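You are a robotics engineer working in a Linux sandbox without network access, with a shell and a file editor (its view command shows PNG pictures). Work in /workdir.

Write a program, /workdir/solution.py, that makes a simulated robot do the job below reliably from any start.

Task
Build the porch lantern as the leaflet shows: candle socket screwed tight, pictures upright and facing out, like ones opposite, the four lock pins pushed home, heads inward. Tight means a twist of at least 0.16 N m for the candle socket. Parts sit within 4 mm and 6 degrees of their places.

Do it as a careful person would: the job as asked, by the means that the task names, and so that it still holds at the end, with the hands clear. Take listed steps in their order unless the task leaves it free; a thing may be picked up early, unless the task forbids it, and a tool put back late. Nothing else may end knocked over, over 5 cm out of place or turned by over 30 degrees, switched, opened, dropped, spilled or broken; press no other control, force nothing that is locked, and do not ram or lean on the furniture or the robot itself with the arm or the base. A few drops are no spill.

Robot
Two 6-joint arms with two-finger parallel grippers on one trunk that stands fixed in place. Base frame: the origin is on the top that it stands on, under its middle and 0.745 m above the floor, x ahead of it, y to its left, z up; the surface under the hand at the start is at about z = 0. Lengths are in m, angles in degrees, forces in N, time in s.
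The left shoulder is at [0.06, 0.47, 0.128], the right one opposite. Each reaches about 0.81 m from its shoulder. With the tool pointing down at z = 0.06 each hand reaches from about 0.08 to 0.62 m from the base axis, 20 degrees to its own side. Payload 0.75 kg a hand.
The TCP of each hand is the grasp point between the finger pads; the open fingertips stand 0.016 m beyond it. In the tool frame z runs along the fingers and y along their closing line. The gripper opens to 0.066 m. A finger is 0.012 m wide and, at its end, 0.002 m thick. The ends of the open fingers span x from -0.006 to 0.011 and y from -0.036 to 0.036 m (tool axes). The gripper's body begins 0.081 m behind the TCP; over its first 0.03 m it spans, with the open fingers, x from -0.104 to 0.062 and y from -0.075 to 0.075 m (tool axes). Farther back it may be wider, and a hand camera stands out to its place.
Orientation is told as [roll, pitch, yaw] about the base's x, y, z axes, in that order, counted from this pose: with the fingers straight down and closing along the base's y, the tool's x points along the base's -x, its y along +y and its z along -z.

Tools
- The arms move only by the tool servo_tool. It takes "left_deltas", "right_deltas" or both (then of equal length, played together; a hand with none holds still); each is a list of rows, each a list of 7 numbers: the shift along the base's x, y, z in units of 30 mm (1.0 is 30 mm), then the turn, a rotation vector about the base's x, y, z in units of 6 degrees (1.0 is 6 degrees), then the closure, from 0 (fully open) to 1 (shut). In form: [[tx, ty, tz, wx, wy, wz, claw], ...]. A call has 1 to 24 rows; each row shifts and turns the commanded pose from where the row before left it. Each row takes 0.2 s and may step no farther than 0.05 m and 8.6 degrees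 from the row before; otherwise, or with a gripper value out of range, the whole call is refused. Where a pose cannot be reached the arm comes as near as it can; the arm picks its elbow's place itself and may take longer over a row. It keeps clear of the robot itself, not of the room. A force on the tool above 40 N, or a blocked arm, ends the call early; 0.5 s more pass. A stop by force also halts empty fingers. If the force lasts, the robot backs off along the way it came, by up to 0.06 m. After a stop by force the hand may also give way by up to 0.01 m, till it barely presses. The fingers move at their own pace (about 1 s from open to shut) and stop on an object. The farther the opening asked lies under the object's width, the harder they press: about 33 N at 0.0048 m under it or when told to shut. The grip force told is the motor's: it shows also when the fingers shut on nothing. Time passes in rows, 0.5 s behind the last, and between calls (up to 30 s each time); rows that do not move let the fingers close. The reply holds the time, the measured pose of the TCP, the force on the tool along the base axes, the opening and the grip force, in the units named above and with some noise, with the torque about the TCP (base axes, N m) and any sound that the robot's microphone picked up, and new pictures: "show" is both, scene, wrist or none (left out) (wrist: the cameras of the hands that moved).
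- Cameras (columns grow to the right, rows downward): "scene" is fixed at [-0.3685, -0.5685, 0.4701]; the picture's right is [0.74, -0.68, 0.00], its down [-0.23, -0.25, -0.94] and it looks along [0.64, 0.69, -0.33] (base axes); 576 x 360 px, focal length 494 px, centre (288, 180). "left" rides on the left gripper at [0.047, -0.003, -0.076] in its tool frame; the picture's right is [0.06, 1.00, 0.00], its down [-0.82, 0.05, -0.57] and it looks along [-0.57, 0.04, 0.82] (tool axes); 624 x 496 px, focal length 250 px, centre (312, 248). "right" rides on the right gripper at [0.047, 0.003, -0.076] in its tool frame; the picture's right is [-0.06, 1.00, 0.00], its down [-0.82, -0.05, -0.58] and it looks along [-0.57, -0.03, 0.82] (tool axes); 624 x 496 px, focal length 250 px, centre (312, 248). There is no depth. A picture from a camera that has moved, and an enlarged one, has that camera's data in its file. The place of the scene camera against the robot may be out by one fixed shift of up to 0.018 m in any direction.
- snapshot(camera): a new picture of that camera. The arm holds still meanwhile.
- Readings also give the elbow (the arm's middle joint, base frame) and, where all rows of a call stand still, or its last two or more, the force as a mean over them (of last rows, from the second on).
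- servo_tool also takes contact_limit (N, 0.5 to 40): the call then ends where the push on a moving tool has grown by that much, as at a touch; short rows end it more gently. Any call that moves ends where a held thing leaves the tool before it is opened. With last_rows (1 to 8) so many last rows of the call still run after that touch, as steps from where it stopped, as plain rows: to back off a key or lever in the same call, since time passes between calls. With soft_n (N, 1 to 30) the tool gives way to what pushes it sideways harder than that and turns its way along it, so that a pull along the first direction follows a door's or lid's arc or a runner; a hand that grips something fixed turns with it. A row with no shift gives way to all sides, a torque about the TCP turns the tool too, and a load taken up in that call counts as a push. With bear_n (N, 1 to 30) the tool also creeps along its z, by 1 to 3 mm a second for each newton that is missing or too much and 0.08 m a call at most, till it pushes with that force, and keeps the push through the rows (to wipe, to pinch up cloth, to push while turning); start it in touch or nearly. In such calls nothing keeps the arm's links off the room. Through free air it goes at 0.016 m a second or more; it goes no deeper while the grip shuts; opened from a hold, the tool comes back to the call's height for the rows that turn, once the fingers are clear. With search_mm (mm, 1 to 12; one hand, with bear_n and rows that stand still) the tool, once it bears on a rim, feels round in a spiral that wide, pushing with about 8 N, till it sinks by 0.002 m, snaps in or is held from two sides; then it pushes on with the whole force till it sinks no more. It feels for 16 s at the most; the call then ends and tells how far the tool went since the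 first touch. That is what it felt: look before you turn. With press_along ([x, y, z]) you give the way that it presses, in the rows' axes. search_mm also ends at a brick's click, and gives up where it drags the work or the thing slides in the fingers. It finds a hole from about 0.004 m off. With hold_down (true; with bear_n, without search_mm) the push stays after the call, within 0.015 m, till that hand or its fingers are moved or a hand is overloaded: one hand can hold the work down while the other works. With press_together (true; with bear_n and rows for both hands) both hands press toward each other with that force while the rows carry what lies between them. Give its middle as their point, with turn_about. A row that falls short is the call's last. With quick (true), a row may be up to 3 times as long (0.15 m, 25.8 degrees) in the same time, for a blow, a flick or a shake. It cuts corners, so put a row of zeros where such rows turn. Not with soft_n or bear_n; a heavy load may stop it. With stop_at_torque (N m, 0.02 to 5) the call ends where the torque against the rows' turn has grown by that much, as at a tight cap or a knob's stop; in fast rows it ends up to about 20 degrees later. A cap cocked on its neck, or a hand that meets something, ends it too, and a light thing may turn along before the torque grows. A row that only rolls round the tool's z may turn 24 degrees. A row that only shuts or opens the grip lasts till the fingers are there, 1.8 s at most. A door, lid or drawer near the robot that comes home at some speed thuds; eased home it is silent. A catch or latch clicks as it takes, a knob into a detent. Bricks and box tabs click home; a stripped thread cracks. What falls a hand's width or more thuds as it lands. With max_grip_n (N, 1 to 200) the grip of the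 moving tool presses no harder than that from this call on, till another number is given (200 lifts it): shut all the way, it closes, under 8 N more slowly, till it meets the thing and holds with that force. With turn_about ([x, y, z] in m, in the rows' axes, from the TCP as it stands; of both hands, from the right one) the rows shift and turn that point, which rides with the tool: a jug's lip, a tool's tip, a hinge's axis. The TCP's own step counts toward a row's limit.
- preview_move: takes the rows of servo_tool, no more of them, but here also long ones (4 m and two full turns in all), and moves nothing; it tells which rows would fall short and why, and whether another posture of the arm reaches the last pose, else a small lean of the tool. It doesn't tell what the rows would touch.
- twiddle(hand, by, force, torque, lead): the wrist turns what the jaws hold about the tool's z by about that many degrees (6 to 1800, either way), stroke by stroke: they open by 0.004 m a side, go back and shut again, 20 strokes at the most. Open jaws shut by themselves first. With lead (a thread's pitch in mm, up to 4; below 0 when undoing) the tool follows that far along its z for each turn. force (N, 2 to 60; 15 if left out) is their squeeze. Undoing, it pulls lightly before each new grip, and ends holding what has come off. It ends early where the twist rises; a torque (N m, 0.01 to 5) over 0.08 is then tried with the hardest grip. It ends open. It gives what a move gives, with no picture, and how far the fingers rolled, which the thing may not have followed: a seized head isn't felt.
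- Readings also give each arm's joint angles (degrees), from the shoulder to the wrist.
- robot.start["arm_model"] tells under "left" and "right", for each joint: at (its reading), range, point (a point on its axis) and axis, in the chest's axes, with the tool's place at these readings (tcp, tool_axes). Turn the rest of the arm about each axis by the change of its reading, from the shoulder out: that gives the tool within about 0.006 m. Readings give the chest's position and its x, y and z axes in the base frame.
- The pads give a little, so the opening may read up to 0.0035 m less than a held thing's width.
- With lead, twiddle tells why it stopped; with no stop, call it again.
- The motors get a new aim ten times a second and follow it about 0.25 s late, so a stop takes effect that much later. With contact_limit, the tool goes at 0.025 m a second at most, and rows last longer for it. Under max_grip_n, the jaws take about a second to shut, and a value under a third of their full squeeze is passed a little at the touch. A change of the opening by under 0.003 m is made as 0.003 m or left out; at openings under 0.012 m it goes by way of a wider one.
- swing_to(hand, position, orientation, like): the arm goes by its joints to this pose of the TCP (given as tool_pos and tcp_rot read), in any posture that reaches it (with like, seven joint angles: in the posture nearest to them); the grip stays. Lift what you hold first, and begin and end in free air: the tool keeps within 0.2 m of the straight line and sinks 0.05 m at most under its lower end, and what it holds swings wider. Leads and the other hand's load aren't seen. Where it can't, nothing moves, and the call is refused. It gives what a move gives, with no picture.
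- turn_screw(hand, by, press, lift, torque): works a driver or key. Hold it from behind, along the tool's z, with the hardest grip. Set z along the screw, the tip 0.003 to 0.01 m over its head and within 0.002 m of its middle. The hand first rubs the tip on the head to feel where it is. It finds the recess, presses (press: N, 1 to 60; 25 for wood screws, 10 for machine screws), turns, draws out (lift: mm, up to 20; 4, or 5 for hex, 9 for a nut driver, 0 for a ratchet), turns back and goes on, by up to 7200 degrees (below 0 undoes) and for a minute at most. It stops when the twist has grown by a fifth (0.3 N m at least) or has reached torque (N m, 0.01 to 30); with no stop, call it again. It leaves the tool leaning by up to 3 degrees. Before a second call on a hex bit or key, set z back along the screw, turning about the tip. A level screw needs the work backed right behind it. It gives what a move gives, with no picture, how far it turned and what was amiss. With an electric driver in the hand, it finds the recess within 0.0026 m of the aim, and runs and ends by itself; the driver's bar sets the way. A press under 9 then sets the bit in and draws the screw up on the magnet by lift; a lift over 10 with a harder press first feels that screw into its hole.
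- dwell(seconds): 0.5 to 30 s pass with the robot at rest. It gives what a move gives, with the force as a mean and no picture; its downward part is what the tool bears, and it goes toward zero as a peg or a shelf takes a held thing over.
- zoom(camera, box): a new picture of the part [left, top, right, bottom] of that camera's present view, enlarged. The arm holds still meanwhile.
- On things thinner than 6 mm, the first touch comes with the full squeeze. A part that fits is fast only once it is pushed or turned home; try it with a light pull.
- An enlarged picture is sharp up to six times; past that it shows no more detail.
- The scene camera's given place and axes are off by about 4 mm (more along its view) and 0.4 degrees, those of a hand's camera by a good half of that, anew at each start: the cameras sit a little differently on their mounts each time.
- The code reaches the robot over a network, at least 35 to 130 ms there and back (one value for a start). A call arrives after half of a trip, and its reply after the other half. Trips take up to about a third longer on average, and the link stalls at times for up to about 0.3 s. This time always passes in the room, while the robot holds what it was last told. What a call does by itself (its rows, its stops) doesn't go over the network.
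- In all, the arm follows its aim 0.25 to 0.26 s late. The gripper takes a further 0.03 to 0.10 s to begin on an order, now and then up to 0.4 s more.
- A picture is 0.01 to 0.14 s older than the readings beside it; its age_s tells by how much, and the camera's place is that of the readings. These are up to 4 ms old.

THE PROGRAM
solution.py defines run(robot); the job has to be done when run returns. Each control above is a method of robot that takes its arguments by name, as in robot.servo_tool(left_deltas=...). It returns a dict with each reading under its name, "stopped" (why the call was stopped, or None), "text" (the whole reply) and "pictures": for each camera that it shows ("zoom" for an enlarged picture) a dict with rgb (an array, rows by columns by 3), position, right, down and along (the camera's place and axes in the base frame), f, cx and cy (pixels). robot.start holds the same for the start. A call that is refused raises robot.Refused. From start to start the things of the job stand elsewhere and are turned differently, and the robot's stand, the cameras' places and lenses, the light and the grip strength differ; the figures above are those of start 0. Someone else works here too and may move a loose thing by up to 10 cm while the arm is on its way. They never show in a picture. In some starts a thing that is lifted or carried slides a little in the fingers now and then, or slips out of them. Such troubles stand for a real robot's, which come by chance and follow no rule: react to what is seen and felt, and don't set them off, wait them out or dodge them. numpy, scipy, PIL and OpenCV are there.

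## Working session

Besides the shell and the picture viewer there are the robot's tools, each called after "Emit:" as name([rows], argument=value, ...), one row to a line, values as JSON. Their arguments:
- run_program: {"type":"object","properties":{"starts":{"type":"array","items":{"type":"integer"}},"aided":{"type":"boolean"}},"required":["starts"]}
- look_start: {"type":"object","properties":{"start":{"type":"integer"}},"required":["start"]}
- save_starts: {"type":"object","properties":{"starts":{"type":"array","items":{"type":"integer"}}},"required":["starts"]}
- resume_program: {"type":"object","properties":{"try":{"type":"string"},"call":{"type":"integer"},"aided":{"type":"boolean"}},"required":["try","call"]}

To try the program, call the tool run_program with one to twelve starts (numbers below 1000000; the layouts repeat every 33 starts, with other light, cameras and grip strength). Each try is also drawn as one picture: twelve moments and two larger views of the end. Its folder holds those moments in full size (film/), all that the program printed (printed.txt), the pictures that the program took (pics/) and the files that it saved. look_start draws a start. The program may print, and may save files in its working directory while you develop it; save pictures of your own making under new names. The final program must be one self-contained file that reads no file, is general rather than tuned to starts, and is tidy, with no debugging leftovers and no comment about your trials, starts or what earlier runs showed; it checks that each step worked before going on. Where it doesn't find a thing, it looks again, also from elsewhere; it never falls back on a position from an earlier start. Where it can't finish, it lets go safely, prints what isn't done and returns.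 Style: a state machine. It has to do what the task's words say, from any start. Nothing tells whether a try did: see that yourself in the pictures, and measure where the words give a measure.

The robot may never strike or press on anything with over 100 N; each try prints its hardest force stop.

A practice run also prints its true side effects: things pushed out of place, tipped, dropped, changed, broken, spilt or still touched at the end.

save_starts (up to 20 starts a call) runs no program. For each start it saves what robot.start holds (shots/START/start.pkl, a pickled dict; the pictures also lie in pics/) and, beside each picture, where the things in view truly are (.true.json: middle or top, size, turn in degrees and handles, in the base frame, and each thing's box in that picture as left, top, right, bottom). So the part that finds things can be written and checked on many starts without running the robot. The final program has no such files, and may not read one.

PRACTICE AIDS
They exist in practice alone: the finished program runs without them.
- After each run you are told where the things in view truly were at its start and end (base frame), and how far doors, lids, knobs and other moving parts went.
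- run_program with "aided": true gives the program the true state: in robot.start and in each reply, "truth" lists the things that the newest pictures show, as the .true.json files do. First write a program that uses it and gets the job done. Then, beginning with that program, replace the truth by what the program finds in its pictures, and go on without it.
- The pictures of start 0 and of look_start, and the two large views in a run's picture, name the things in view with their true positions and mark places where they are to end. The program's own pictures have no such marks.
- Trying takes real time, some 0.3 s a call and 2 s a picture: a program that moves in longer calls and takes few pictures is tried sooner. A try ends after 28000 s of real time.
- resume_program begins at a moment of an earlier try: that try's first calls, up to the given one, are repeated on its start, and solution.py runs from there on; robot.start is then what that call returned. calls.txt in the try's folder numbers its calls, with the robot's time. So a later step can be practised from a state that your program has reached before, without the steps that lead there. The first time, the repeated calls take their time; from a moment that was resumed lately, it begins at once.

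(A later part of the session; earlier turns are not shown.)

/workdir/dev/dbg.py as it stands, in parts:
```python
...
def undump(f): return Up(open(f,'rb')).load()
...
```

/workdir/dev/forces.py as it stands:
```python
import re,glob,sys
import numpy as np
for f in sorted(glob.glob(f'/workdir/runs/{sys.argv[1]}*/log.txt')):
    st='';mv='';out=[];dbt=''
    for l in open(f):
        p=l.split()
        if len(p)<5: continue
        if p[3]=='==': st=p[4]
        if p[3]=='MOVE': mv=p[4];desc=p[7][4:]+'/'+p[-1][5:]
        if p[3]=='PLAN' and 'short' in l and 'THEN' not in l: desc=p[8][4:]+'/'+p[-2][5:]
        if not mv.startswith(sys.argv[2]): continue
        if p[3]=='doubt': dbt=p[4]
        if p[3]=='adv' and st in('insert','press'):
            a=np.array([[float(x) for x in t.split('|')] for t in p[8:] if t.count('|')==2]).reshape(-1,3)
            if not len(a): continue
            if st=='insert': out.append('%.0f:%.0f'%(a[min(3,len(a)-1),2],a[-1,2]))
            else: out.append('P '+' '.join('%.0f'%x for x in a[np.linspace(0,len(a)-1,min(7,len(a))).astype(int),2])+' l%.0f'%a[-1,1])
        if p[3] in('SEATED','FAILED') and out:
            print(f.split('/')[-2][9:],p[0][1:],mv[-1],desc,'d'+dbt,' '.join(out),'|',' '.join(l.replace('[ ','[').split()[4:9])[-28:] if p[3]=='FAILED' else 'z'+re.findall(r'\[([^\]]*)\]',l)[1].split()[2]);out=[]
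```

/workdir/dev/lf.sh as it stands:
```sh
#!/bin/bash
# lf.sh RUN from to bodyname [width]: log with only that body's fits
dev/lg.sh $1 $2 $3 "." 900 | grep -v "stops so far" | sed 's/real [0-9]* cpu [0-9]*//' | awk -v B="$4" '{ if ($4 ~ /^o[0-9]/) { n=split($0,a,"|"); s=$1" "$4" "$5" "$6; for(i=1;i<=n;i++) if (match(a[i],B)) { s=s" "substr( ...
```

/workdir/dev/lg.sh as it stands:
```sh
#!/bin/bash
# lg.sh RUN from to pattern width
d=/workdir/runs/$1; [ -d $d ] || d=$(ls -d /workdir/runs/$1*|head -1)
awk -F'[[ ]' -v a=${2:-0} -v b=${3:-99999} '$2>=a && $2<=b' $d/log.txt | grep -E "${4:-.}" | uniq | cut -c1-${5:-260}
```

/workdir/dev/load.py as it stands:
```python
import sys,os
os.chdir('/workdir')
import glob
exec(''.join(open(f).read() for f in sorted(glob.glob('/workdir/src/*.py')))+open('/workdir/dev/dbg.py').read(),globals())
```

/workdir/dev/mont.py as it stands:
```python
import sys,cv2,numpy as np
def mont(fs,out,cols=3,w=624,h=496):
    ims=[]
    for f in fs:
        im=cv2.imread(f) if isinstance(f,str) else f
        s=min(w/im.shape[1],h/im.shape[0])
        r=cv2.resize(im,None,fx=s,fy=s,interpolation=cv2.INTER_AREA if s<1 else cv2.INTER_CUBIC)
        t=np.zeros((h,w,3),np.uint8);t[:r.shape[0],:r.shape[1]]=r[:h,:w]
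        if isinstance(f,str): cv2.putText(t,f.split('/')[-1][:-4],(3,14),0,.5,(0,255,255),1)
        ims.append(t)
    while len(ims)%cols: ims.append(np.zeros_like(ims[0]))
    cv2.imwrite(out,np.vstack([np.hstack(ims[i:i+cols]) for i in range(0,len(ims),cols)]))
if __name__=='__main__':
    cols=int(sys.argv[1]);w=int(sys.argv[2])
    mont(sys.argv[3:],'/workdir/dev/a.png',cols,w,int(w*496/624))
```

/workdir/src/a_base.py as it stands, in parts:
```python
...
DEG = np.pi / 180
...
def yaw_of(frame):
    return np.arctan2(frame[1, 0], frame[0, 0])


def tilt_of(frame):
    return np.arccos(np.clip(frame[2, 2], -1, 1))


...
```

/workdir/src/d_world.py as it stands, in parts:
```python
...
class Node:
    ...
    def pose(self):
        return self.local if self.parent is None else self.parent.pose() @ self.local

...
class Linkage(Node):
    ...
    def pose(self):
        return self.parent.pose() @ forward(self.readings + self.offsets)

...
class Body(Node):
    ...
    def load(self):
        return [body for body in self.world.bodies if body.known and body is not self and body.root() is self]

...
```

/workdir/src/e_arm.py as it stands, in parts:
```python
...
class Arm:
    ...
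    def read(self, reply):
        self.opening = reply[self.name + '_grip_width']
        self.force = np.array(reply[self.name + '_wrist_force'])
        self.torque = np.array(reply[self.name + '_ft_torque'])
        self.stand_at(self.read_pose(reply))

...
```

```bash
cd /workdir; for b in post frame; do python dev/forces.py 035 $b | cut -d' ' -f1,4- | awk '{printf "%s%s",$0,(NR%2?"  ##  ":"\n")}'; done; echo; for b in socket candle; do python dev/forces.py 035 $b | cut -d' ' -f1,2,4- | awk '{printf "%s%s",$0,(NR%2?"  ##  ":"\n")}'; done
```

```text
12 24/0 d0.34 5:5 3:3 P 3 4 3 6 8 l6 | z0.  ##  12 8/0 d0.33 -5:-5 6:6 P 4 4 8 10 l4 | z-0.1
12 0/0 d0.34 -2:-2 4:5 P 3 4 4 11 13 16 l4 | z0.3  ##  12 0/0 d0.31 5:5 4:5 P 4 3 4 15 17 l4 | z0.3
13 16/0 d0.34 5:5 4:5 P 5 4 6 8 10 l4 | z0.2  ##  13 16/0 d0.34 5:5 5:5 P 5 4 5 6 9 l4 | z0.4
13 0/0 d0.32 3:3 3:5 P 5 4 4 14 17 l4 | z0.8  ##  13 0/0 d0.33 5:5 4:5 P 6 5 4 15 19 l4 | z0.6
14 24/0 d0.33 -7:-7 2:5 P 4 5 8 9 11 13 l4 | z-0.1  ##  14 8/0 d0.31 6:6 6:4 P 5 4 5 9 11 l4 | z-0.1
14 0/0 d0.34 4:4 5:6 P 5 4 5 8 11 l4 | z0.3  ##  14 0/0 d0.35 5:5 3:4 P 4 4 5 10 14 18 l4 | z0.6
16 32/0 d0.34 -2:-2 4:4 P 3 3 3 9 11 l4 | z0.1  ##  16 16/0 d0.33 5:5 5:4 P 4 3 6 8 10 l4 | z-0.3
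16 0/0 d0.33 5:5 5:5 P 4 3 8 9 l4 | z0.  ##  16 0/0 d0.33 3:3 -1:3 P 4 4 3 10 13 16 l4 | z0.4
18 24/0 d0.31 4:4 2:2 P 4 3 2 5 7 9 l4 | z0.6  ##  18 16/0 d0.33 1:1 2:5 P 3 3 7 10 l4 | z0.1
18 0/0 d0.38 3:3 5:14 | insert the post did not  ##  18 0/0 d0.37 4:4 3:4 P 3 3 2 8 13 l4 | z0.2
18 0/0 d0.35 3:3 3:3 P 4 2 4 10 12 l4 | z0.6  ##  21 16/0 d0.33 4:4 5:5 P 5 5 8 9 l4 | z0.3
21 16/0 d0.34 5:5 5:5 P 4 4 7 9 l4 | z0.5  ##  21 0/0 d0.35 5:5 3:5 P 3 4 -5 8 13 l4 | z0.6
21 0/0 d0.32 5:5 6:4 P 4 5 4 14 17 l4 | z0.5  ##  25 0/0 d0.37 3:3 4:4 P 4 6 4 14 16 20 l4 | z-0.1
25 0/0 d0.34 3:3 3:2 P 4 3 5 11 14 l4 | z0.3  ##  25 0/0 d0.35 3:3 4:5 P 4 5 4 16 21 l4 | z0.2
25 0/0 d0.33 4:4 3:4 P 4 5 13 19 25 l4 | z0.5  ##  29 32/0 d0.32 6:6 4:3 P 5 4 5 7 9 l4 | z0.1
29 24/0 d0.32 4:4 5:4 P 4 4 8 10 12 l4 | z-0.  ##  29 0/0 d0.34 -5:-5 6:5 P 5 4 6 9 10 l5 | z-0.2
29 0/0 d0.32 4:4 4:4 P 5 5 5 11 15 l4 | z0.3  ##  3 16/0 d0.32 5:5 6:5 P 4 5 8 9 l4 | z0.1
3 16/0 d0.34 5:5 4:3 P 3 4 6 8 10 l4 | z0.2  ##  3 0/0 d0.34 5:5 4:4 P 4 4 5 12 15 18 l4 | z0.7
3 0/0 d0.43 4:4 3:5 P 4 3 4 10 15 16 l4 | z0.6  ##  5 40/0 d0.35 4:4 -2:0 P 3 2 8 10 l4 | z-0.1
5 24/0 d0.33 -2:-2 4:4 P 4 5 8 8 10 l5 | z-0.1  ##  5 16/0 d0.30 5:5 3:4 P 4 5 9 11 l5 | z0.4
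5 0/0 d0.35 5:5 5:5 P 3 5 3 10 13 l4 | z0.1  ##  7 32/0 d0.32 4:4 3:3 P 3 3 4 5 7 l4 | z-0.2
7 0/0 d0.31 1:1 5:5 P 3 4 4 7 9 l4 | z-0.2  ##  7 0/0 d0.31 5:5 4:4 P 5 4 7 8 11 l4 | z0.
7 0/0 d0.34 4:4 3:3 P 4 4 4 10 12 16 l4 | z0.6  ##  12 0/0 d0.33 7:7 7:6 P 6 3 3 5 5 8 12 l5 | z0.4  ##  13 0/0 d0.35 6:5 P 5 5 4 4 6 9 11 l5 | z0.4
14 -16/0 d0.30 5:5 4:4 P 4 4 3 4 7 9 l4 | z0.3  ##  21 0/0 d0.32 6:6 7:7 P 7 7 7 5 7 7 11 l4 | z0.3
25 0/0 d0.41 3:3 3:4 P 3 3 4 3 6 10 16 l4 | z0.2  ##  3 8/0 d0.34 7:6 P 6 4 5 4 5 8 11 l4 | z0.2
5 24/0 d0.34 6:6 4:4 P 4 4 4 4 6 9 l5 | z0.5  ##  7 8/0 d0.37 6:6 6:3 P 2 4 2 5 6 8 l5 | z0.2

12 319 0/0 d0.35 P 3 4 4 10 13 14 15 l2 0:0 2:17 | insert the socket did not  ##  12 465 0/0 d0.40 4:4 2:18 | z0.4
13 261 0/0 d0.34 0:11 | z0.4  ##  14 469 0/0 d0.33 P 3 4 4 10 12 15 18 l2 P 4 3 8 12 17 22 l3 3:3 3:20 | z0.6
16 309 0/0 d0.36 3:3 4:18 | z0.5  ##  18 350 0/0 d0.33 4:4 3:17 | z0.7
21 192 0/0 d0.34 4:4 -2:18 | insert the socket did not  ##  21 229 0/0 d0.40 -1:-1 2:11 | insert the socket did not
21 758 0/0 d0.38 4:4 5:18 |  servo_tool was refused: row  ##  25 318 0/0 d0.36 P 3 4 8 9 10 14 17 l2 1:1 3:29 | z0.7
29 441 0/0 d0.34 P 2 2 4 9 12 13 16 l2 3:3 3:14 | z0.6  ##  3 422 0/0 d0.34 3:3 2:19 | z0.4
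5 334 0/0 d0.31 -3:-3 3:12 | insert the socket did not  ##  5 361 0/0 d0.32 2:2 2:9 | insert the socket did not
5 514 0/0 d0.34 2:2 4:7 | z0.7  ##  7 575 0/0 d0.32 P 4 4 4 12 16 17 21 l2 1:1 0:19 | z0.3
12 524 0/0 d0.26 P 4 4 4 16 20 23 23 l1 -3:-3 3:4 P 4 10 16 19 l5 | z1.6  ##  13 318 0/0 d0.25 4:4 4:3 P 3 5 12 14 l4 | z1.3
14 528 0/0 d0.25 0:0 2:4 P 3 13 16 l5 | z1.4  ##  16 360 16/0 d0.23 4:4 1:1 P 2 3 7 10 l4 | z1.
18 406 0/0 d0.23 4:4 3:2 P 4 4 14 17 l4 | z0.8  ##  21 951 24/0 d0.30 0:0 1:1 P 2 1 7 8 10 11 l4 | z0.5
25 373 8/0 d0.25 2:2 4:6 P 7 16 21 26 l4 | z0.9  ##  29 494 0/0 d0.24 P 0 2 5 5 8 12 l1 4:4 4:3 P 3 9 13 15 l4 | z1.5
3 473 8/0 d0.25 1:1 2:3 P 4 3 11 15 l4 | z0.9  ##  5 574 8/0 d0.26 3:3 3:3 P 3 9 12 14 l5 | z1.2
7 624 40/0 d0.24 3:3 P 5 5 10 14 l5 | z0.5  ##  
```

```bash
cd /workdir/runs; python ../dev/mont.py 3 620 035_start12/o197.jpg 035_start12/o200.jpg 035_start14/o191.jpg 035_start3/o224.jpg 035_start7/o232.jpg 035_start13/o134.jpg; cd ..; dev/lf.sh 035_start12 1150 1215 panel1 150 | grep -v "mv\|adv"
```

```text
[1154]  grip l 0.0 -> 4.0 23.8 shift [-0.5 -0.3 -0.4]
[1155]  grip r 19.0 -> 19.1 0.0 shift [0.4 0.5 0.7]
[1164 o191 left z1.6 panel1 197 0.74 s1.2 1.0 panel1 199 0.75 s0.6 1.4
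[1164] PLAN 1.1 panel1 left grip15 lean24 [ -2.   0. 142.] -> [333.  80.  34.] short8 4s
[1164] == carry 
[1166] == align 
[1167 o192 left z1.6 panel1 191 0.79 s0.5 0.3
[1167]  doubt 2.94 miss [[-0.2, -1.0, 42.6], [-0.1, -1.1, 41.5]] inhand [-1.1  1.5  0.4  0.5  0.7  0.9]
[1168 o193 left z4.4 panel1 337 0.81 s0.4 0.2
[1169 o194 scene z6.0 panel1 38 0.97 s1.5 2.5
[1169]  doubt 0.47 miss [[0.9, -3.8, 41.8], [1.0, -3.7, 42.7]] inhand [ 2.   1.5  0.3  0.5 -0.4  0.9]
[1170 o195 scene z6.0 panel1 25 0.97 s0.2 0.1
[1170]  doubt 0.38 miss [[0.9, -3.8, 41.7], [1.0, -3.7, 42.6]] inhand [ 2.   1.5  0.2  0.5 -0.4  0.9]
[1171 o196 scene z6.0 panel1 37 0.97 s0.1 0.1
[1171]  doubt 0.33 miss [[1.0, -3.8, 41.7], [1.0, -3.7, 42.5]] inhand [ 1.9  1.5  0.2  0.5 -0.3  0.9]
[1176 o197 right z1.4 panel1 115 0.67 s2.2 1.1 panel1 158 0.80 s2.3 7.8
[1176]  doubt 1.76 miss [[-4.3, -11.8, 41.8], [-3.8, -11.5, 42.5]] inhand [ 7.1 -5.6 -0.4 -3.  -0.4  1.2]
[1177 o198 right z3.3 panel1 194 0.78 s0.9 0.2
[1177]  doubt 1.63 miss [[-4.3, -11.8, 41.8], [-3.8, -11.5, 42.6]] inhand [ 7.2 -5.6 -0.4 -3.  -0.4  1.3]
[1178 o199 right z2.7 panel1 170 0.74 s0.6 0.1 panel1 154 0.84 s1.3 5.7
[1178]  doubt 1.47 miss [[-4.3, -11.9, 41.8], [-3.6, -11.6, 42.6]] inhand [ 7.3 -5.6 -0.4 -3.  -0.4  1.3]
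[1182 o200 right z2.5 panel1 161 0.23 s1.0 BAD 0.7 panel1 241 0.92 s2.0 4.8
[1182]  doubt 2.32 miss [[4.7, -11.7, 39.9], [4.2, -11.8, 42.7]] inhand [11.1  2.1 -2.3  0.6 -1.3  0.6]
[1183 o201 right z6.0 panel1 258 0.90 s0.1 0.0
[1183]  doubt 2.18 miss [[4.7, -11.5, 40.0], [4.1, -11.7, 42.7]] inhand [11.   2.1 -2.2  0.6 -1.2  0.6]
[1184 o202 right z5.4 panel1 103 0.82 s0.2 0.0
[1184] == insert 
[1202 o203 left z1.5 panel1 197 0.56 s2.5 1.5 panel1 199 0.62 s0.6 1.2
[1202]  doubt 10.97 miss [[-2.3, 2.2, 11.2], [-2.0, 2.4, 8.5]] inhand [10.6  1.4 -1.7  0.5 -0.4  1. ]
[1203 o204 left z4.5 panel1 323 0.71 s1.3 1.9 panel1 324 0.76 s0.3 0.3
[1209]  doubt 10.36 miss [[-0.8, 1.1, -6.5], [-0.6, 1.3, -7.3]] inhand [ 8.5  1.3 -1.8  0.5  0.2  1.1]
[1209] == press 
```

View /workdir/dev/a.png

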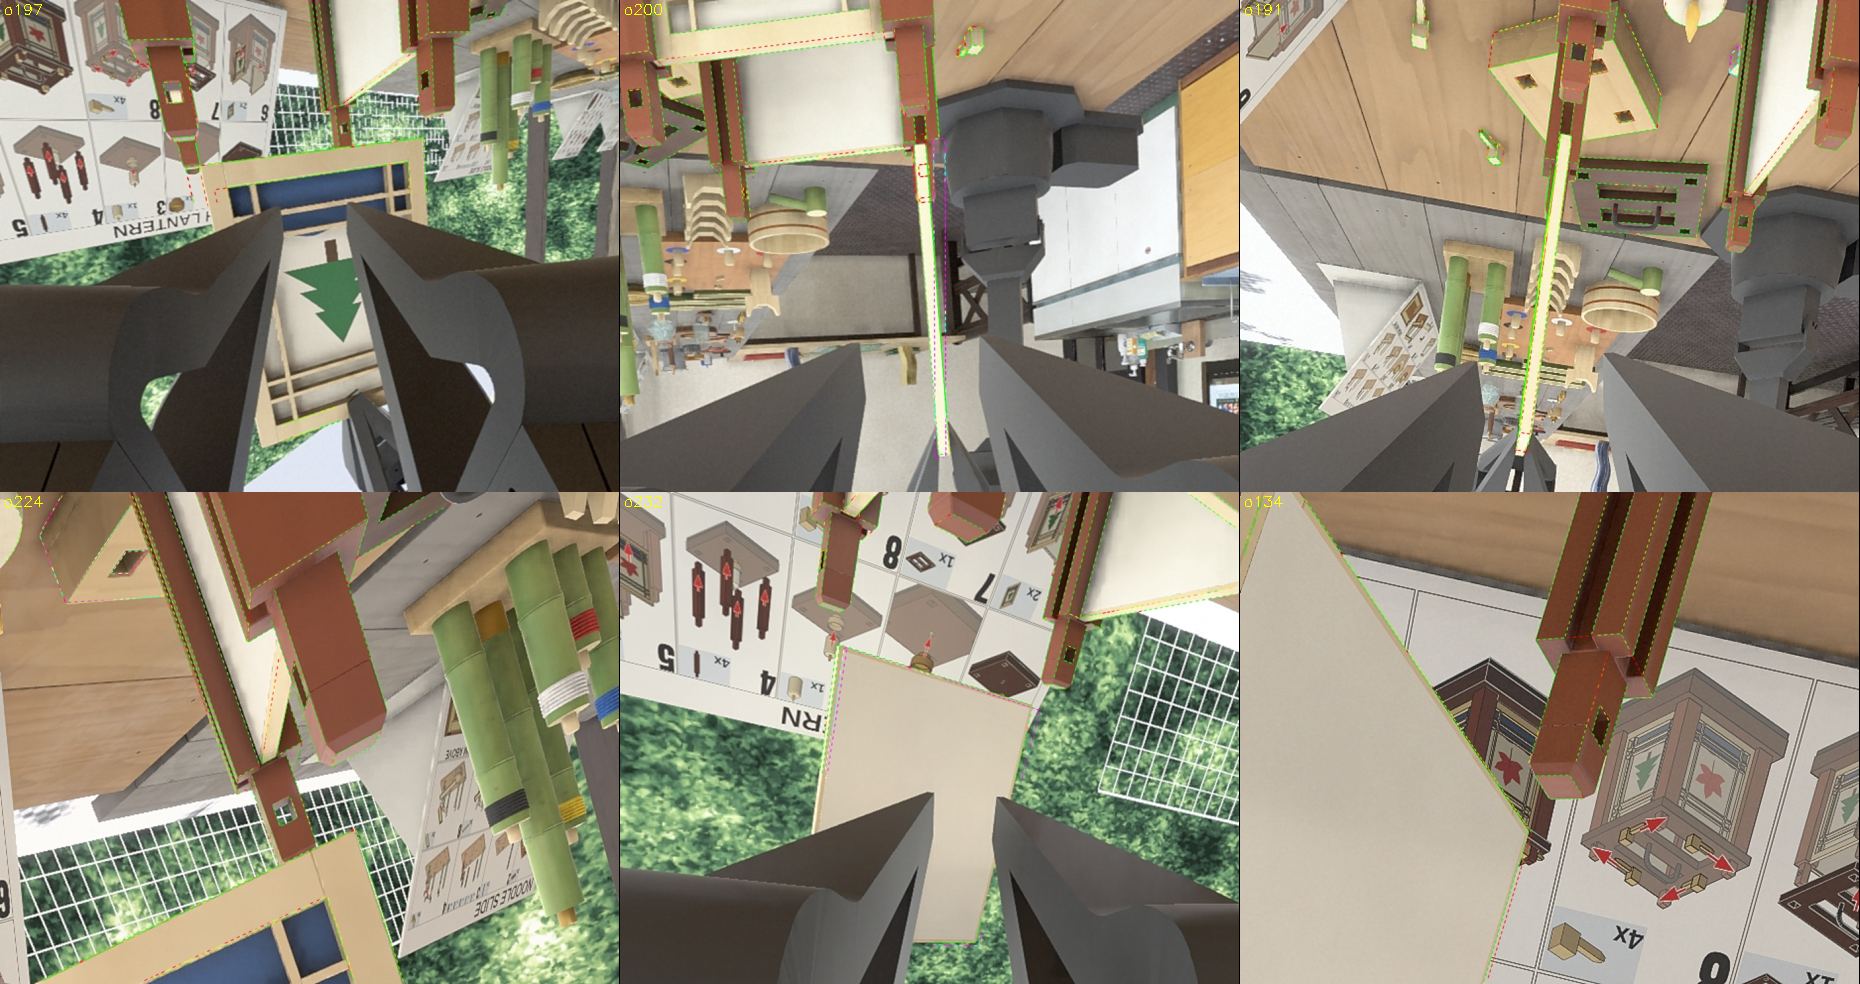

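```bash
cd /workdir; dev/lf.sh 035_start5 300 375 socket 230 | grep -v " mv \|scene" | head -24; echo ----; dev/lf.sh 035_start21 740 765 socket 200 | tail -12; echo ---; dev/lf.sh 035_start18 1225 1330 panel2 170 | grep -v " mv \| adv " | head -30
```

```text
[305]  adv l left -0.9 (lat|left|F) 0.5|22.6|3 0.8|19.6|4 0.5|16.3|4 0.4|12.7|4 0.8|8.4|3 0.5|5.4|4 1.3|2.6|5 0.4|-0.9|5 rot [ 0.1 -0.   0.1] w 55.9
[306]  grip l 0.0 -> 39.9 33.1 shift [ 0.4 -0.3 -0.2]
[307 o091 left z2.1 socket 302 0.95 s1.2 1.8
[313]  adv l left -0.5 (lat|left|F) 2.1|15.8|2 6.1|15.4|7 3.4|10.7|8 0.5|5.6|5 0.3|2.3|7 0.5|-0.5|8 rot [ 0.3  0.2 -0.1] w 39.9
[314 o092 left z2.1 socket 305 0.94 s0.0 0.0
[314] == carry 
[318] == align 
[319 o093 left z2.1 socket 309 0.90 s0.1 0.0
[319]  doubt 0.39 miss [[-0.7, 3.3, 14.0]] inhand [-1.8 -0.3  1.2 -0.1  0.1 -0. ]
[320 o094 left z2.5 socket 354 0.91 s0.0 0.0
[321]  doubt 0.27 miss [[-0.3, 3.0, 13.8]] inhand [-1.8 -0.4  1.2 -0.2  0.1 -0. ]
[321] == insert 
[322]  adv l left 0.5 (lat|left|F) 0.9|0.5|-3 rot [ 0.7 -0.1  0. ] w 39.9
[323 o096 left z2.1 socket 310 0.90 s0.2 0.0
[323]  doubt 0.25 miss [[0.4, 1.7, 10.2]] inhand [-1.8 -0.4  1.2 -0.2  0.1 -0. ]
[334]  adv l left 3.6 (lat|left|F) 1.1|17.5|-1 2.2|14.6|4 0.5|9.3|2 0.3|6.9|3 0.6|3.5|5 0.6|3.6|6 0.6|3.6|3 0.6|3.6|6 0.6|3.6|11 0.6|3.6|7 0.6|3.6|12 rot [-0.2 -0.   0.1] w 39.9
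[334]  doubt 0.31 miss [[-0.5, -0.4, -3.4]] inhand [-1.8 -0.4  1.2 -0.2  0.1 -0. ]
[334] FAILED insert the socket did not go in
[340]  adv l left 0.0 (lat|left|F) 0.6|14.1|3 1.5|11.6|5 0.8|4.0|4 0.3|1.8|5 0.5|0.0|6 rot [ 0.2  0.2 -0.1] w 39.9
[341] PLAN 1.4 socket left grip78 lean0 [ 0.  0. 33.] -> [354. -15.  34.] short0 4s
[341] == carry 
[343] == align 
[344 o097 left z2.1 socket 309 0.92 s0.2 0.1
[344]  doubt 0.39 miss [[-0.3, 0.1, 17.4]] inhand [-1.9 -0.4  1.2 -0.2  0.4 -0. ]
----
[741]  twist 0.150 j6 155.3
[745]  twist 0.092 j6 157.5
[745] == regrip 
[746]  mv l 1 C at [368.9  79.9  64.6] miss [-0.1  0.1 -0.1] [ 0.3 -0.1  0.4] F [-8.4, 7.5, -4.6] w 42.0
[747]  grip l 56.0 -> 56.0 0.1 shift [-0.2  0.9  1. ]
[754]  adv l left -1.7 (lat|left|F) 0.7|23.0|3 0.4|18.8|1 1.0|14.7|4 2.5|13.1|6 0.9|8.0|4 0.5|2.7|6 1.3|-1.7|3 rot [ 0.1 -0.   0. ] w 56.0
[757 o067 left z1.5 socket 226 0.91 s1.7 1.5
[758] FAILED grasp servo_tool was refused: row 1 steps farther than a row can; nothing moved
[760] MOVE socket left grip130 lean0 [ 0.  0. 33.] -> [366.  79.  34.] short0
[763]  mv r 28  at [ 263.3 -379.   346.9] miss [-0.6 -1.4  1.2] [ 0.3 -0.2 -0.4] F [0.8, 1.7, -4.3] w 65.9
[764]  grip l 56.0 -> 56.0 0.0 shift [ 0.  -0.1  0.1]
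---
[1225]  grip r 13.0 -> 12.8 0.0 shift [ 0.1  0.  -0.2]
[1232 o200 right z2.5
[1233 o201 scene z2.6 panel2 41 0.86 s1.2 3.2
[1233] SEATED panel2 [ 0.  -0.5  3.2  0.1  0.1 -0.4] dd 0.92 fast False base [430.5 128.1] 57.5
[1233] FAILED choose no grip brings the panel to its place
[1235] FAILED choose no grip brings the panel to its place
[1237] FAILED choose no grip brings the panel to its place
[1239] FAILED choose no grip brings the panel to its place
[1241] FAILED choose no grip brings the panel to its place
[1243] FAILED choose no grip brings the panel to its place
[1245] FAILED choose no grip brings the panel to its place
[1247] FAILED choose no grip brings the panel to its place
[1247] == give_up 
[1247] == finish 
[1251] left off [ 0.53  0.53 -0.06  0.62  0.81  0.13] sh [-1.6  2.7  0.1  0.1 -0.4  0. ] cam [ 1.1  2.   5.1 -0.   0.1  0.1]
[1251] right off [ 0.37 -0.07 -0.46  1.64 -3.   -2.43] sh [-4.  -1.3  0.9  0.1  0.3 -0. ] cam [-1.2 -1.  -5.4  0.1 -0.1 -0. ]
[1251] base [431 128  21] 58; frame [472 561  22] -10; socket [431 128  49] -153; candle [431 128  86] 87; postholder [491 332  15] 8; panelholder [ 418 -119   13] -65; l
[1251] END None 
```

```bash
cd /workdir; grep -E "^ *75[5-8]" runs/035_start21/calls.txt | cut -c1-330; grep -h "twist" runs/035_start21/log.txt | awk '{printf "%s:%s@%s ",substr($1,2),$5,$7}' | cut -c1-900; echo; for k in 5 7 12 21; do grep -H "FAILED.*pin" runs/035_start$k/log.txt | cut -c10-; done; grep -H "no free way" runs/035_start*/log.txt | cut -c10-; python dev/forces.py 035 pin | cut -d' ' -f1,2,4- | awk '{printf "%s%s",$0,(NR%2?"  ##  ":"\n")}'
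```

```text
755 911.9 s servo_tool
756 915.7 s servo_tool
757 915.7 s zoom
758 917.0 s swing_to
285:0.271@-73.0 289:0.224@-70.7 293:0.282@-68.7 297:0.274@-66.7 301:0.219@-64.5 305:0.280@-62.6 309:0.247@-60.6 313:0.248@-58.9 317:0.226@-56.7 321:0.266@-54.6 325:0.239@-52.9 329:0.220@-50.8 333:0.227@-48.6 337:0.231@-46.8 341:0.216@-44.5 345:0.241@-42.4 349:0.236@-40.4 353:0.181@-38.4 357:0.201@-36.2 361:0.219@-34.4 365:0.200@-32.4 369:0.201@-30.3 373:0.182@-28.2 377:0.197@-26.3 381:0.153@-24.4 385:0.144@-21.9 389:0.102@-19.9 393:0.118@-18.1 397:0.117@-16.0 401:0.118@-14.2 405:0.112@-11.8 409:0.074@-9.7 413:0.107@-7.7 417:0.123@-5.6 421:0.068@-3.8 425:0.043@-1.8 429:0.049@0.3 433:0.101@2.4 437:0.049@4.4 441:0.046@6.7 445:0.087@8.4 449:0.048@10.5 453:0.033@12.5 457:0.042@14.3 461:0.054@16.2 465:0.062@18.5 469:0.047@20.2 473:0.051@22.6 477:0.045@24.5 481:0.006@26.4 485:0.043@28.3 489:0.035@30.3 493:0.006@32.5 497:0.003@34.5 501:0.054@36.1 505:0.035@38.4 509:-0.017@40.7 513:-0.010@42.6 51

start5/log.txt:[1472 p276 2065s] FAILED verify the pin stands 11 mm out
start7/log.txt:[1808 p297 2728s] FAILED verify the pin stands 15 mm out
start12/log.txt:[1544 p255 2213s] FAILED verify the pin stands 9 mm out
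start21/log.txt:[2054 p275 2602s] FAILED verify the pin is not in its seat
start13/log.txt:[836 p150 1340s] FAILED carry no free way for the left arm
start29/log.txt:[827 p120 1238s] FAILED carry no free way for the left arm
12 1523 16/12 d0.38 5:5 15:15 P 15 17 l-0 | z0.1  ##  12 1645 16/17 d2.23 -3:8 7:7 P 6 l-0 | z0.
12 1744 8/12 d0.29 5:5 5:6 P 7 6 l-1 | z0.1  ##  12 1833 8/12 d0.30 4:4 13:14 P 14 14 l0 | z0.2
13 1242 16/17 d0.49 7:7 -0:-0 | z0.  ##  13 1329 16/12 d0.35 7:7 14:16 P 15 16 l-0 | z-0.
13 1420 -16/17 d0.34 6:6 17:15 P 17 l-0 | z-0.  ##  13 1502 -16/12 d0.27 5:5 2:4 P 4 5 l-0 | z0.
14 1555 24/12 d0.32 P 4 4 4 8 l1 4:4 3:13 P 13 15 l0 | z-0.  ##  14 1655 16/17 d1.65 6:6 10:10 P 11 l1 | z0.
14 1754 0/17 d0.53 7:7 -5:12 P 12 14 15 l1 | z0.3  ##  14 1846 -24/17 d0.38 5:5 16:16 P 17 l0 | z0.
21 1861 8/12 d0.27 3:3 2:-0 P 1 1 2 l1 | z0.1  ##  21 1947 16/12 d1.58 6:6 9:16 P 16 17 l-0 | z0.1
21 1979 24/0 d1.58 P 14 15 16 l-1 | z0.  ##  21 2054 32/17 d0.96 8:8 2:2 P 2 3 3 3 3 3 3 l1 | verify the pin is not
21 2106 16/17 d1.02 6:5 18:18 P 17 l-0 | z0.1  ##  21 2238 24/17 d1.24 P 4 4 5 10 17 22 22 l-0 10:10 1:2 | z-0.
25 1215 24/12 d0.28 3:3 -1:2 P 2 2 l0 | z0.  ##  25 1301 0/12 d0.30 4:5 10:10 P 11 10 l0 | z0.
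25 1383 0/12 d0.30 3:3 11:11 P 11 10 l-0 | z0.1  ##  25 1468 24/12 d1.49 4:4 6:5 P 5 7 l0 | z-0.
3 1558 16/17 d0.87 P 1 2 3 12 17 21 20 l2 6:6 -1:3 P 3 l0 | z0.  ##  3 1648 16/12 d0.29 6:6 13:13 P 15 15 l-0 | z0.
3 1682 24/0 d0.29 P 13 13 14 14 l-1 | z0.  ##  3 1751 0/12 d0.32 -4:3 17:17 P 16 16 l1 | z0.1
3 1836 -16/12 d0.30 3:4 1:3 P 2 3 l-0 | z0.1  ##  5 1445 32/17 d1.18 P 3 5 6 13 13 15 19 l1 P 4 5 4 8 10 12 13 l1 6:6 13:11 P 12 l1 | z0.2
5 1557 0/12 d0.32 6:6 13:12 P 12 l1 | z0.1  ##  5 1655 16/17 d0.36 5:5 -9:2 P 4 6 -1 6 l2 | z0.4
5 1782 8/12 d0.38 P 5 5 5 7 l1 -3:11 17:17 P 16 17 l-0 | z0.1  ##  7 1605 32/12 d0.36 P 1 2 4 8 13 13 18 l1 7:13 7:10 P 13 12 l-0 | z-0.
7 1706 16/12 d1.09 5:5 8:11 P 11 12 8 l-3 | z0.2  ##  7 1790 24/17 d1.36 6:6 8:2 P 11 l1 | z0.1
7 1893 -16/12 d0.33 6:6 15:15 P 15 14 l-0 | z0.  ##  
```

```bash
cd /workdir; for k in 3 5 7 12 13 14 16 18 21 25 29; do echo -n "$k: "; grep -hE "twist|STOPPED servo_tool.*(torque|turn)|== (screw|release)" runs/035_start$k/log.txt | awk '/twist/{printf "%.2f@%.1f ",$5,$7;n++} /STOPPED/{printf "STOP "} /== screw/{printf "| ";s=1} /== release/{if(s)exit}' | awk '{if(length($0)>420) print substr($0,1,100)" ... "substr($0,length($0)-320); else print}'; done; dev/lf.sh 035_start21 270 286 socket 250;  dev/lg.sh 035_start21 754 758 . 250 | tail -8
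```

```text
3: | | | | STOP 0.08@54.4 0.31@55.1 
5: | | | | | | STOP 0.09@26.5 0.29@27.5 0.32@29.2 
7: | | | | | | STOP -0.05@61.9 | STOP 0.07@-117.5 0.17@-116.4 0.21@-114.8 0.24@-112.8 0.26@-111.0 0.27@-109.3 0.29@-107.1 0.30@-105.3 
12: | | | | STOP 0.16@96.9 0.45@97.2 
13: | | | | STOP 0.12@104.1 0.34@104.8 
14: | | | | | STOP 0.17@-42.2 0.23@-40.4 0.21@-38.3 0.26@-36.7 0.31@-34.9 
16: | | | | STOP 0.03@45.1 0.24@45.7 0.29@47.4 0.31@49.5 
18: | | | | | STOP 0.08@-21.2 0.25@-20.3 0.25@-18.4 0.28@-16.6 0.30@-14.6 
21: | STOP 0.27@-73.0 0.22@-70.7 0.28@-68.7 0.27@-66.7 0.22@-64.5 0.28@-62.6 0.25@-60.6 0.25@-58.9 0.23@ ... 20@115.0 0.18@117.0 0.21@118.8 0.23@120.7 0.18@123.0 0.23@124.8 0.21@127.0 0.16@128.9 0.18@130.8 0.16@133.0 0.19@134.9 0.17@136.9 0.18@138.9 0.15@141.3 0.13@143.4 0.18@145.0 0.14@147.1 0.15@149.3 0.15@151.4 0.11@153.3 0.15@155.3 0.09@157.5 | | | STOP 0.10@77.7 0.17@79.8 0.23@81.0 0.28@83.3 0.23@85.2 0.24@87.2 0.33@89.0 
25: | | | | | STOP 0.12@-108.8 0.32@-108.1 
29: | | | | | STOP 0.02@-80.8 0.15@-79.5 0.18@-77.8 0.19@-75.8 0.26@-73.9 0.25@-72.2 0.28@-70.3 0.30@-68.1 
[276]  adv l left 2.5 (lat|left|F) 0.3|15.3|3 0.5|14.5|5 0.4|12.5|4 0.7|10.7|5 1.1|7.7|4 0.9|5.5|2 0.8|4.1|3 0.6|2.8|7 0.6|2.8|9 0.5|2.7|12 0.4|2.7|14 0.4|2.6|17 0.4|2.5|18 rot [-0.5  0.2  0.2] w 39.9
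[276]  doubt 0.38 miss [[0.4, 0.1, -4.5]] inhand [  5.   -4.2   2.3  -8.1 -13.4  -0. ]
[276] == screw 
[277]  mv l 1 C at [367.3  81.9  68.7] miss [0.1 0.2 0.1] [0. 0. 0.] F [-7.0, 6.3, 0.1] w 39.9
[279] STOPPED servo_tool stopped in row 3 (left hand): the torque grew by the amount asked; the commanded pose is now the measured one
[280]  mv l 1 C at [367.5  82.   69.3] miss [ 0.3  0.2 -0. ] [-0.  -0.   0.2] F [-1.8, 0.8, 1.1] w 40.1
[285]  twist 0.271 j6 -73.0
[754 p66 906s]  adv l left -1.7 (lat|left|F) 0.7|23.0|3 0.4|18.8|1 1.0|14.7|4 2.5|13.1|6 0.9|8.0|4 0.5|2.7|6 1.3|-1.7|3 rot [ 0.1 -0.   0. ] w 56.0
[757 p67 916s] o067 left z1.5 base 227 0.73 s0.9 0.7|base 227 0.73 s0.8 0.7|socket 226 0.91 s1.7 1.5|postholder 27 0.75 s1.6 1.1
[757 p67 916s] == grasp real 1466 cpu 60
[758 p67 916s] FAILED grasp servo_tool was refused: row 1 steps farther than a row can; nothing moved
[758 p67 916s] == recover real 1467 cpu 60
```

```bash
cd /workdir; dev/lf.sh 035_start21 170 264 socket 200 | grep -E "doubt|FAILED|o0|adv" | awk '/doubt/{print $1,$3,$(NF-5),$(NF-4),$(NF-3),$(NF-2),$(NF-1),$NF;next} /adv/{print $1,$(NF-9),$(NF-8),$(NF-7),$(NF-6);next} {print}' | paste -sd';' | cut -c1-2600; grep -h "SEATED socket" runs/035_start*/log.txt | awk '{print $(NF)}' | paste -sd' '; for k in 12 13 14 16 18 21 25 29 3 5 7; do grep -h "base \[" runs/035_start$k/log.txt | head -1 | awk -F';' '{print $1}' | awk '{printf "%s ",$NF}'; done; echo;  dev/lf.sh 035_start5 1445 1500 "pin[0-9]" 210 | grep -v " mv " | cut -c1-200 | head -14
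```

```text
[174 o049 left z2.3 socket 315 0.95 s0.1 0.0;[174] 0.50 [-0.3 -1.1 0.1 -0.3 -0.2 0.1];[175 o050 left z2.6 socket 363 0.96 s0.1 0.0;[176 o051 scene z6.0 socket 16 0.88 s2.1 10.9;[176] 0.30 [-0.5 -0.9 0.2 -0.2 -0.1 0.2];[180] 2.2|6.1|2 0.9|4.1|4 0.9|1.1|5 0.8|-0.3|4;[181 o052 left z2.3 socket 315 0.95 s0.3 0.0;[181] 0.29 [-0.4 -0.9 0.2 -0.2 -0.2 0.2];[192] 3.1|4.6|12 3.1|4.5|14 3.0|4.1|18 3.1|4.1|18;[192] 0.34 [-0.4 -0.9 0.2 -0.2 -0.2 0.2];[192] FAILED insert the socket did not go in;[199] 0.7|7.4|6 1.2|5.8|7 0.8|2.3|7 0.8|-0.2|3;[214 o054 left z2.3 socket 329 0.91 s4.9 1.1 socket 329 0.94 s1.8 1.0;[214] 0.43 -3. 1.7 -5.6 -8. -0. ];[215 o055 left z2.6 socket 379 0.94 s0.2 0.0;[216 o056 scene z6.0 socket 21 0.91 s0.6 0.2;[216] 0.30 -3. 1.7 -5.6 -7.9 -0. ];[217] -7.9 (lat|left|F) 1.3|-7.9|-1 rot;[218 o057 left z2.3 socket 329 0.93 s0.2 0.0;[218] 0.31 -3. 1.7 -5.6 -8. -0. ];[229] 1.3|4.3|4 1.3|4.3|5 1.2|4.2|9 1.1|4.1|11;[229] 0.40 -3. 1.7 -5.6 -8. -0. ];[229] FAILED insert the socket did not go in;[236] 2.0|10.0|4 0.9|7.8|8 1.0|2.2|3 1.5|0.7|6;[251 o059 left z2.3 socket 321 0.89 s3.0 0.3;[251] 0.62 4.9 -4.3 2.3 -8.3 -13. -0.1];[252 o060 left z2.6 socket 371 0.91 s0.4 0.0;[253 o061 scene z6.0;[253] 0.60 4.9 -4.4 2.3 -8.3 -13.1 -0.1];[254 o062 scene z6.0;[254] 0.60 4.9 -4.3 2.3 -8.3 -13.1 -0.1];[258 o063 right z5.0 socket 249 0.90 s1.1 0.4;[258] 0.37 -4.2 2.2 -8.1 -13.3 -0. ];[259 o064 right z5.0 socket 248 0.90 s1.0 0.3;[259] 0.35 -4.2 2.2 -8.1 -13.3 -0. ];[261] 3.4|4.3|4 1.4|-0.0|4 rot [;[262 o065 left z2.3 socket 320 0.88 s0.3 0.0;[262] 0.35 -4.2 2.3 -8.1 -13.3 -0. ];[263 o066 left z2.6 socket 370 0.90 s0.1 0.0
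24.1 20.7 1.7 60.2 57.7 40.3 39.8 56.9 50.2 1.6 80.0
21 21 1 60 59 41 39 52 50 2 80 
[1445 o273 right z2.1 pin3 63 0.86 s1.6 3.7
[1445] SEATED pin3 [-23.   -0.7   0.2   1.4   1.4   1.3] dd 0.71 fast False base [352.7 -12.1] 1.5
[1445] MOVE pin3 right grip lean24 [11. -2. 27.] -> [414. -65. 186.] short0
[1446]  grip r 62.8 -> 62.3 0.0 shift [ 0.6  0.9 -0.2]
[1450 o274 right z3.2 pin3 106 0.87 s1.5 1.0
[1453 o275 right z2.4 pin3 108 0.85 s0.5 0.1
[1453] == pinch 
[1460]  adv r left 0.0 (lat|left|F) 0.7|20.5|3 0.8|18.1|3 0.4|14.1|3 0.9|11.3|3 0.4|7.7|4 0.9|4.1|4 0.4|0.0|4 rot [ 0.1 -0.1 -0.1] w 62.3
[1461]  grip r 50.8 -> 51.3 0.1 shift [ 0.  -0.1 -0.4]
[1463]  grip r 0.0 -> 39.1 33.3 shift [ 0.  -0.1 -0. ]
[1464]  grip r 53.1 -> 53.6 0.0 shift [ 0.1  0.1 -0.4]
[1471]  adv r left 0.1 (lat|left|F) 1.7|24.2|2 3.4|19.5|4 0.9|15.3|5 2.0|10.9|4 0.6|6.7|3 0.9|1.7|6 0.5|0.1|5 rot [-0.2  0.3  0.1] w 53.2
[1472 o276 right z2.3 pin3 89 0.65 s4.4 2.9 pin3 92 0.78 s2.1 3.4
[1472] SEATED pin3 [-11.   -0.7  -0.   -1.5  -1.1   1.8] dd 0.26 fast False base [352.7 -12.1] 1.4
```

```bash
cd /workdir; ls runs/035_start7 | grep -v "^[ows][0-9]" ; cat runs/035_start7/printed.txt | tail -5; ls runs/035_start7/film | head -20; for k in 3 7 14; do dev/lg.sh 035_start$k 0 9999 . 250 | grep -B14 -A3 -m1 "SEATED socket" | grep -E "mv|twist|STOP|o0" | tail -7 | sed -E 's/ eq \[.*//; s/\|(pin|post|panel|frame|candle)[^|]*//g'; done
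```

```text
calls.txt
end.pkl
film
film.png
log.txt
moves.txt
pics
printed.txt
solution.py
study_panels: the pictures on the panels were not made out
study_panels: the pictures on the panels were not made out
verify: the pin stands 15 mm out
The lantern is built.
[1922 2891s] END None real 4435 cpu 303
00_0s.png
01_85s.png
02_141s.png
03_296s.png
04_457s.png
05_776s.png
06_960s.png
07_1317s.png
08_1625s.png
09_2225s.png
10_2599s.png
11_2891s.png
[400 p88 644s]  mv l 1 C at [396.7 115.3  67.5] miss [-0.1  0.  -0. ] [ 0.1 -0.1 -0.1] F [-6.0, 6.3, -2.7] Mz 0.04 w 40.0
[403 p88 658s] STOPPED servo_tool stopped in row 20 (left hand): the torque grew by the amount asked; the commanded pose is now the measured one
[404 p88 659s]  mv l 1 C at [397.  116.6  65.7] miss [0. 0. 0.] [0. 0. 0.] F [-1.7, 2.8, -2.2] Mz -0.2 w 39.8
[409 p88 664s]  twist 0.079 j6 54.4
[413 p88 668s]  twist 0.310 j6 55.1
[414 p88 669s]  mv l 1 C at [397.  116.6  65.6] miss [-0.  0. -0.] [0.  0.  0.1] F [4.0, -4.9, 4.6] Mz -0.19 w 39.8
[422 p89 677s] o089 left z2.3 base 66 0.86 s0.3 0.4|socket 355 0.89 s0.5 0.5
[549 p77 901s]  twist 0.244 j6 -112.8
[553 p77 905s]  twist 0.257 j6 -111.0
[557 p77 909s]  twist 0.266 j6 -109.3
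[561 p77 913s]  twist 0.290 j6 -107.1
[565 p77 918s]  twist 0.297 j6 -105.3
[566 p77 919s]  mv l 1 C at [334.7  51.8  66. ] miss [ 0.  -0.   0.1] [-0.  -0.   0.1] F [-3.2, 4.8, -3.2] Mz -0.15 w 40.0
[575 p78 927s] o078 left z2.4 base 64 0.86 s0.2 0.1|socket 353 0.92 s0.8 0.5
[443 p63 732s]  twist 0.173 j6 -42.2
[447 p63 736s]  twist 0.234 j6 -40.4
[451 p63 740s]  twist 0.214 j6 -38.3
[455 p63 744s]  twist 0.263 j6 -36.7
[459 p63 748s]  twist 0.308 j6 -34.9
[460 p63 750s]  mv l 1 C at [316.5  45.5  65.6] miss [0.  0.1 0. ] [-0.   0.   0.1] F [8.1, -11.6, 3.4] Mz -0.12 w 40.7
[469 p64 759s] o064 left z2.4 base 66 0.82 s0.2 0.2|socket 354 0.90 s0.6 0.6
```

```bash
cd /workdir; cat > /tmp/y.py <<'E'
exec(open('/workdir/dev/load.py').read())
for k in (3,5,7,12,13,14,16,18,21,25,29):
    fs=sorted(glob.glob(f'runs/035_start{k}/s*_screw.pkl'));nx=[f for f in sorted(glob.glob(f'runs/035_start{k}/s*_choose.pkl')) if f>fs[-1]][0]
    js=[undump(f)[0] for f in fs+[nx]]
    print(k,[round(yaw_of(j.base.pose())/DEG,1) for j in js],[round(1e3*j.socket.local[2,3]-34,1) for j in js[1:] if j.socket.parent is j.base],[round(j.move.arm.pose()[2,3]*1e3,1) for j in js[:-1]],'%.0f'%(js[-1].wound/DEG), 'tilt %.1f'%(180-tilt_of(js[-2].move.arm.pose())/DEG))
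E
python /tmp/y.py
```

```text
3 [np.float64(50.4), np.float64(50.3), np.float64(50.2), np.float64(50.2), np.float64(50.2)] [np.float64(0.4)] [np.float64(69.4), np.float64(67.4), np.float64(68.2), np.float64(67.5)] 1182 tilt 0.1
5 [np.float64(2.0), np.float64(2.1), np.float64(2.1), np.float64(2.0), np.float64(2.1), np.float64(1.8), np.float64(1.6)] [np.float64(0.7)] [np.float64(70.3), np.float64(63.7), np.float64(59.8), np.float64(70.3), np.float64(67.4), np.float64(64.7)] 1266 tilt 0.3
7 [np.float64(79.7), np.float64(79.7), np.float64(79.9), np.float64(79.8), np.float64(79.9), np.float64(79.9), np.float64(79.8), np.float64(80.0)] [np.float64(0.3)] [np.float64(69.0), np.float64(69.8), np.float64(68.6), np.float64(67.6), np.float64(67.5), np.float64(67.4), np.float64(68.0)] 1284 tilt 0.3
12 [np.float64(24.2), np.float64(24.0), np.float64(23.8), np.float64(23.9), np.float64(24.1)] [np.float64(0.4)] [np.float64(68.9), np.float64(66.9), np.float64(68.9), np.float64(65.7)] 1140 tilt 0.6
13 [np.float64(20.7), np.float64(20.8), np.float64(20.9), np.float64(20.9), np.float64(20.7)] [np.float64(0.4)] [np.float64(71.2), np.float64(70.4), np.float64(68.2), np.float64(69.2)] 1164 tilt 0.1
14 [np.float64(1.7), np.float64(1.7), np.float64(1.8), np.float64(1.8), np.float64(1.8), np.float64(1.7)] [np.float64(0.6)] [np.float64(69.1), np.float64(70.4), np.float64(68.4), np.float64(66.4), np.float64(66.7)] 1344 tilt 0.1
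16 [np.float64(60.4), np.float64(60.5), np.float64(60.6), np.float64(60.5), np.float64(60.2)] [np.float64(0.5)] [np.float64(70.2), np.float64(69.6), np.float64(68.4), np.float64(65.7)] 1188 tilt 0.1
18 [np.float64(57.9), np.float64(57.8), np.float64(57.8), np.float64(57.7), np.float64(57.7), np.float64(57.7)] [np.float64(0.7)] [np.float64(68.9), np.float64(71.1), np.float64(69.7), np.float64(67.9), np.float64(64.9)] 1338 tilt 0.4
21 [np.float64(41.1), np.float64(40.2), np.float64(40.2), np.float64(40.3), np.float64(40.3)] [np.float64(0.6)] [np.float64(68.6), np.float64(69.7), np.float64(68.5), np.float64(66.9)] 1158 tilt 0.1
25 [np.float64(39.7), np.float64(39.8), np.float64(39.9), np.float64(39.8), np.float64(39.8), np.float64(39.8)] [np.float64(0.7)] [np.float64(69.6), np.float64(69.8), np.float64(70.6), np.float64(68.6), np.float64(67.3)] 1350 tilt 0.1
29 [np.float64(57.0), np.float64(57.0), np.float64(57.0), np.float64(56.9), np.float64(56.9), np.float64(56.9)] [np.float64(0.6)] [np.float64(70.6), np.float64(69.2), np.float64(70.1), np.float64(67.5), np.float64(66.3)] 1356 tilt 0.0
```

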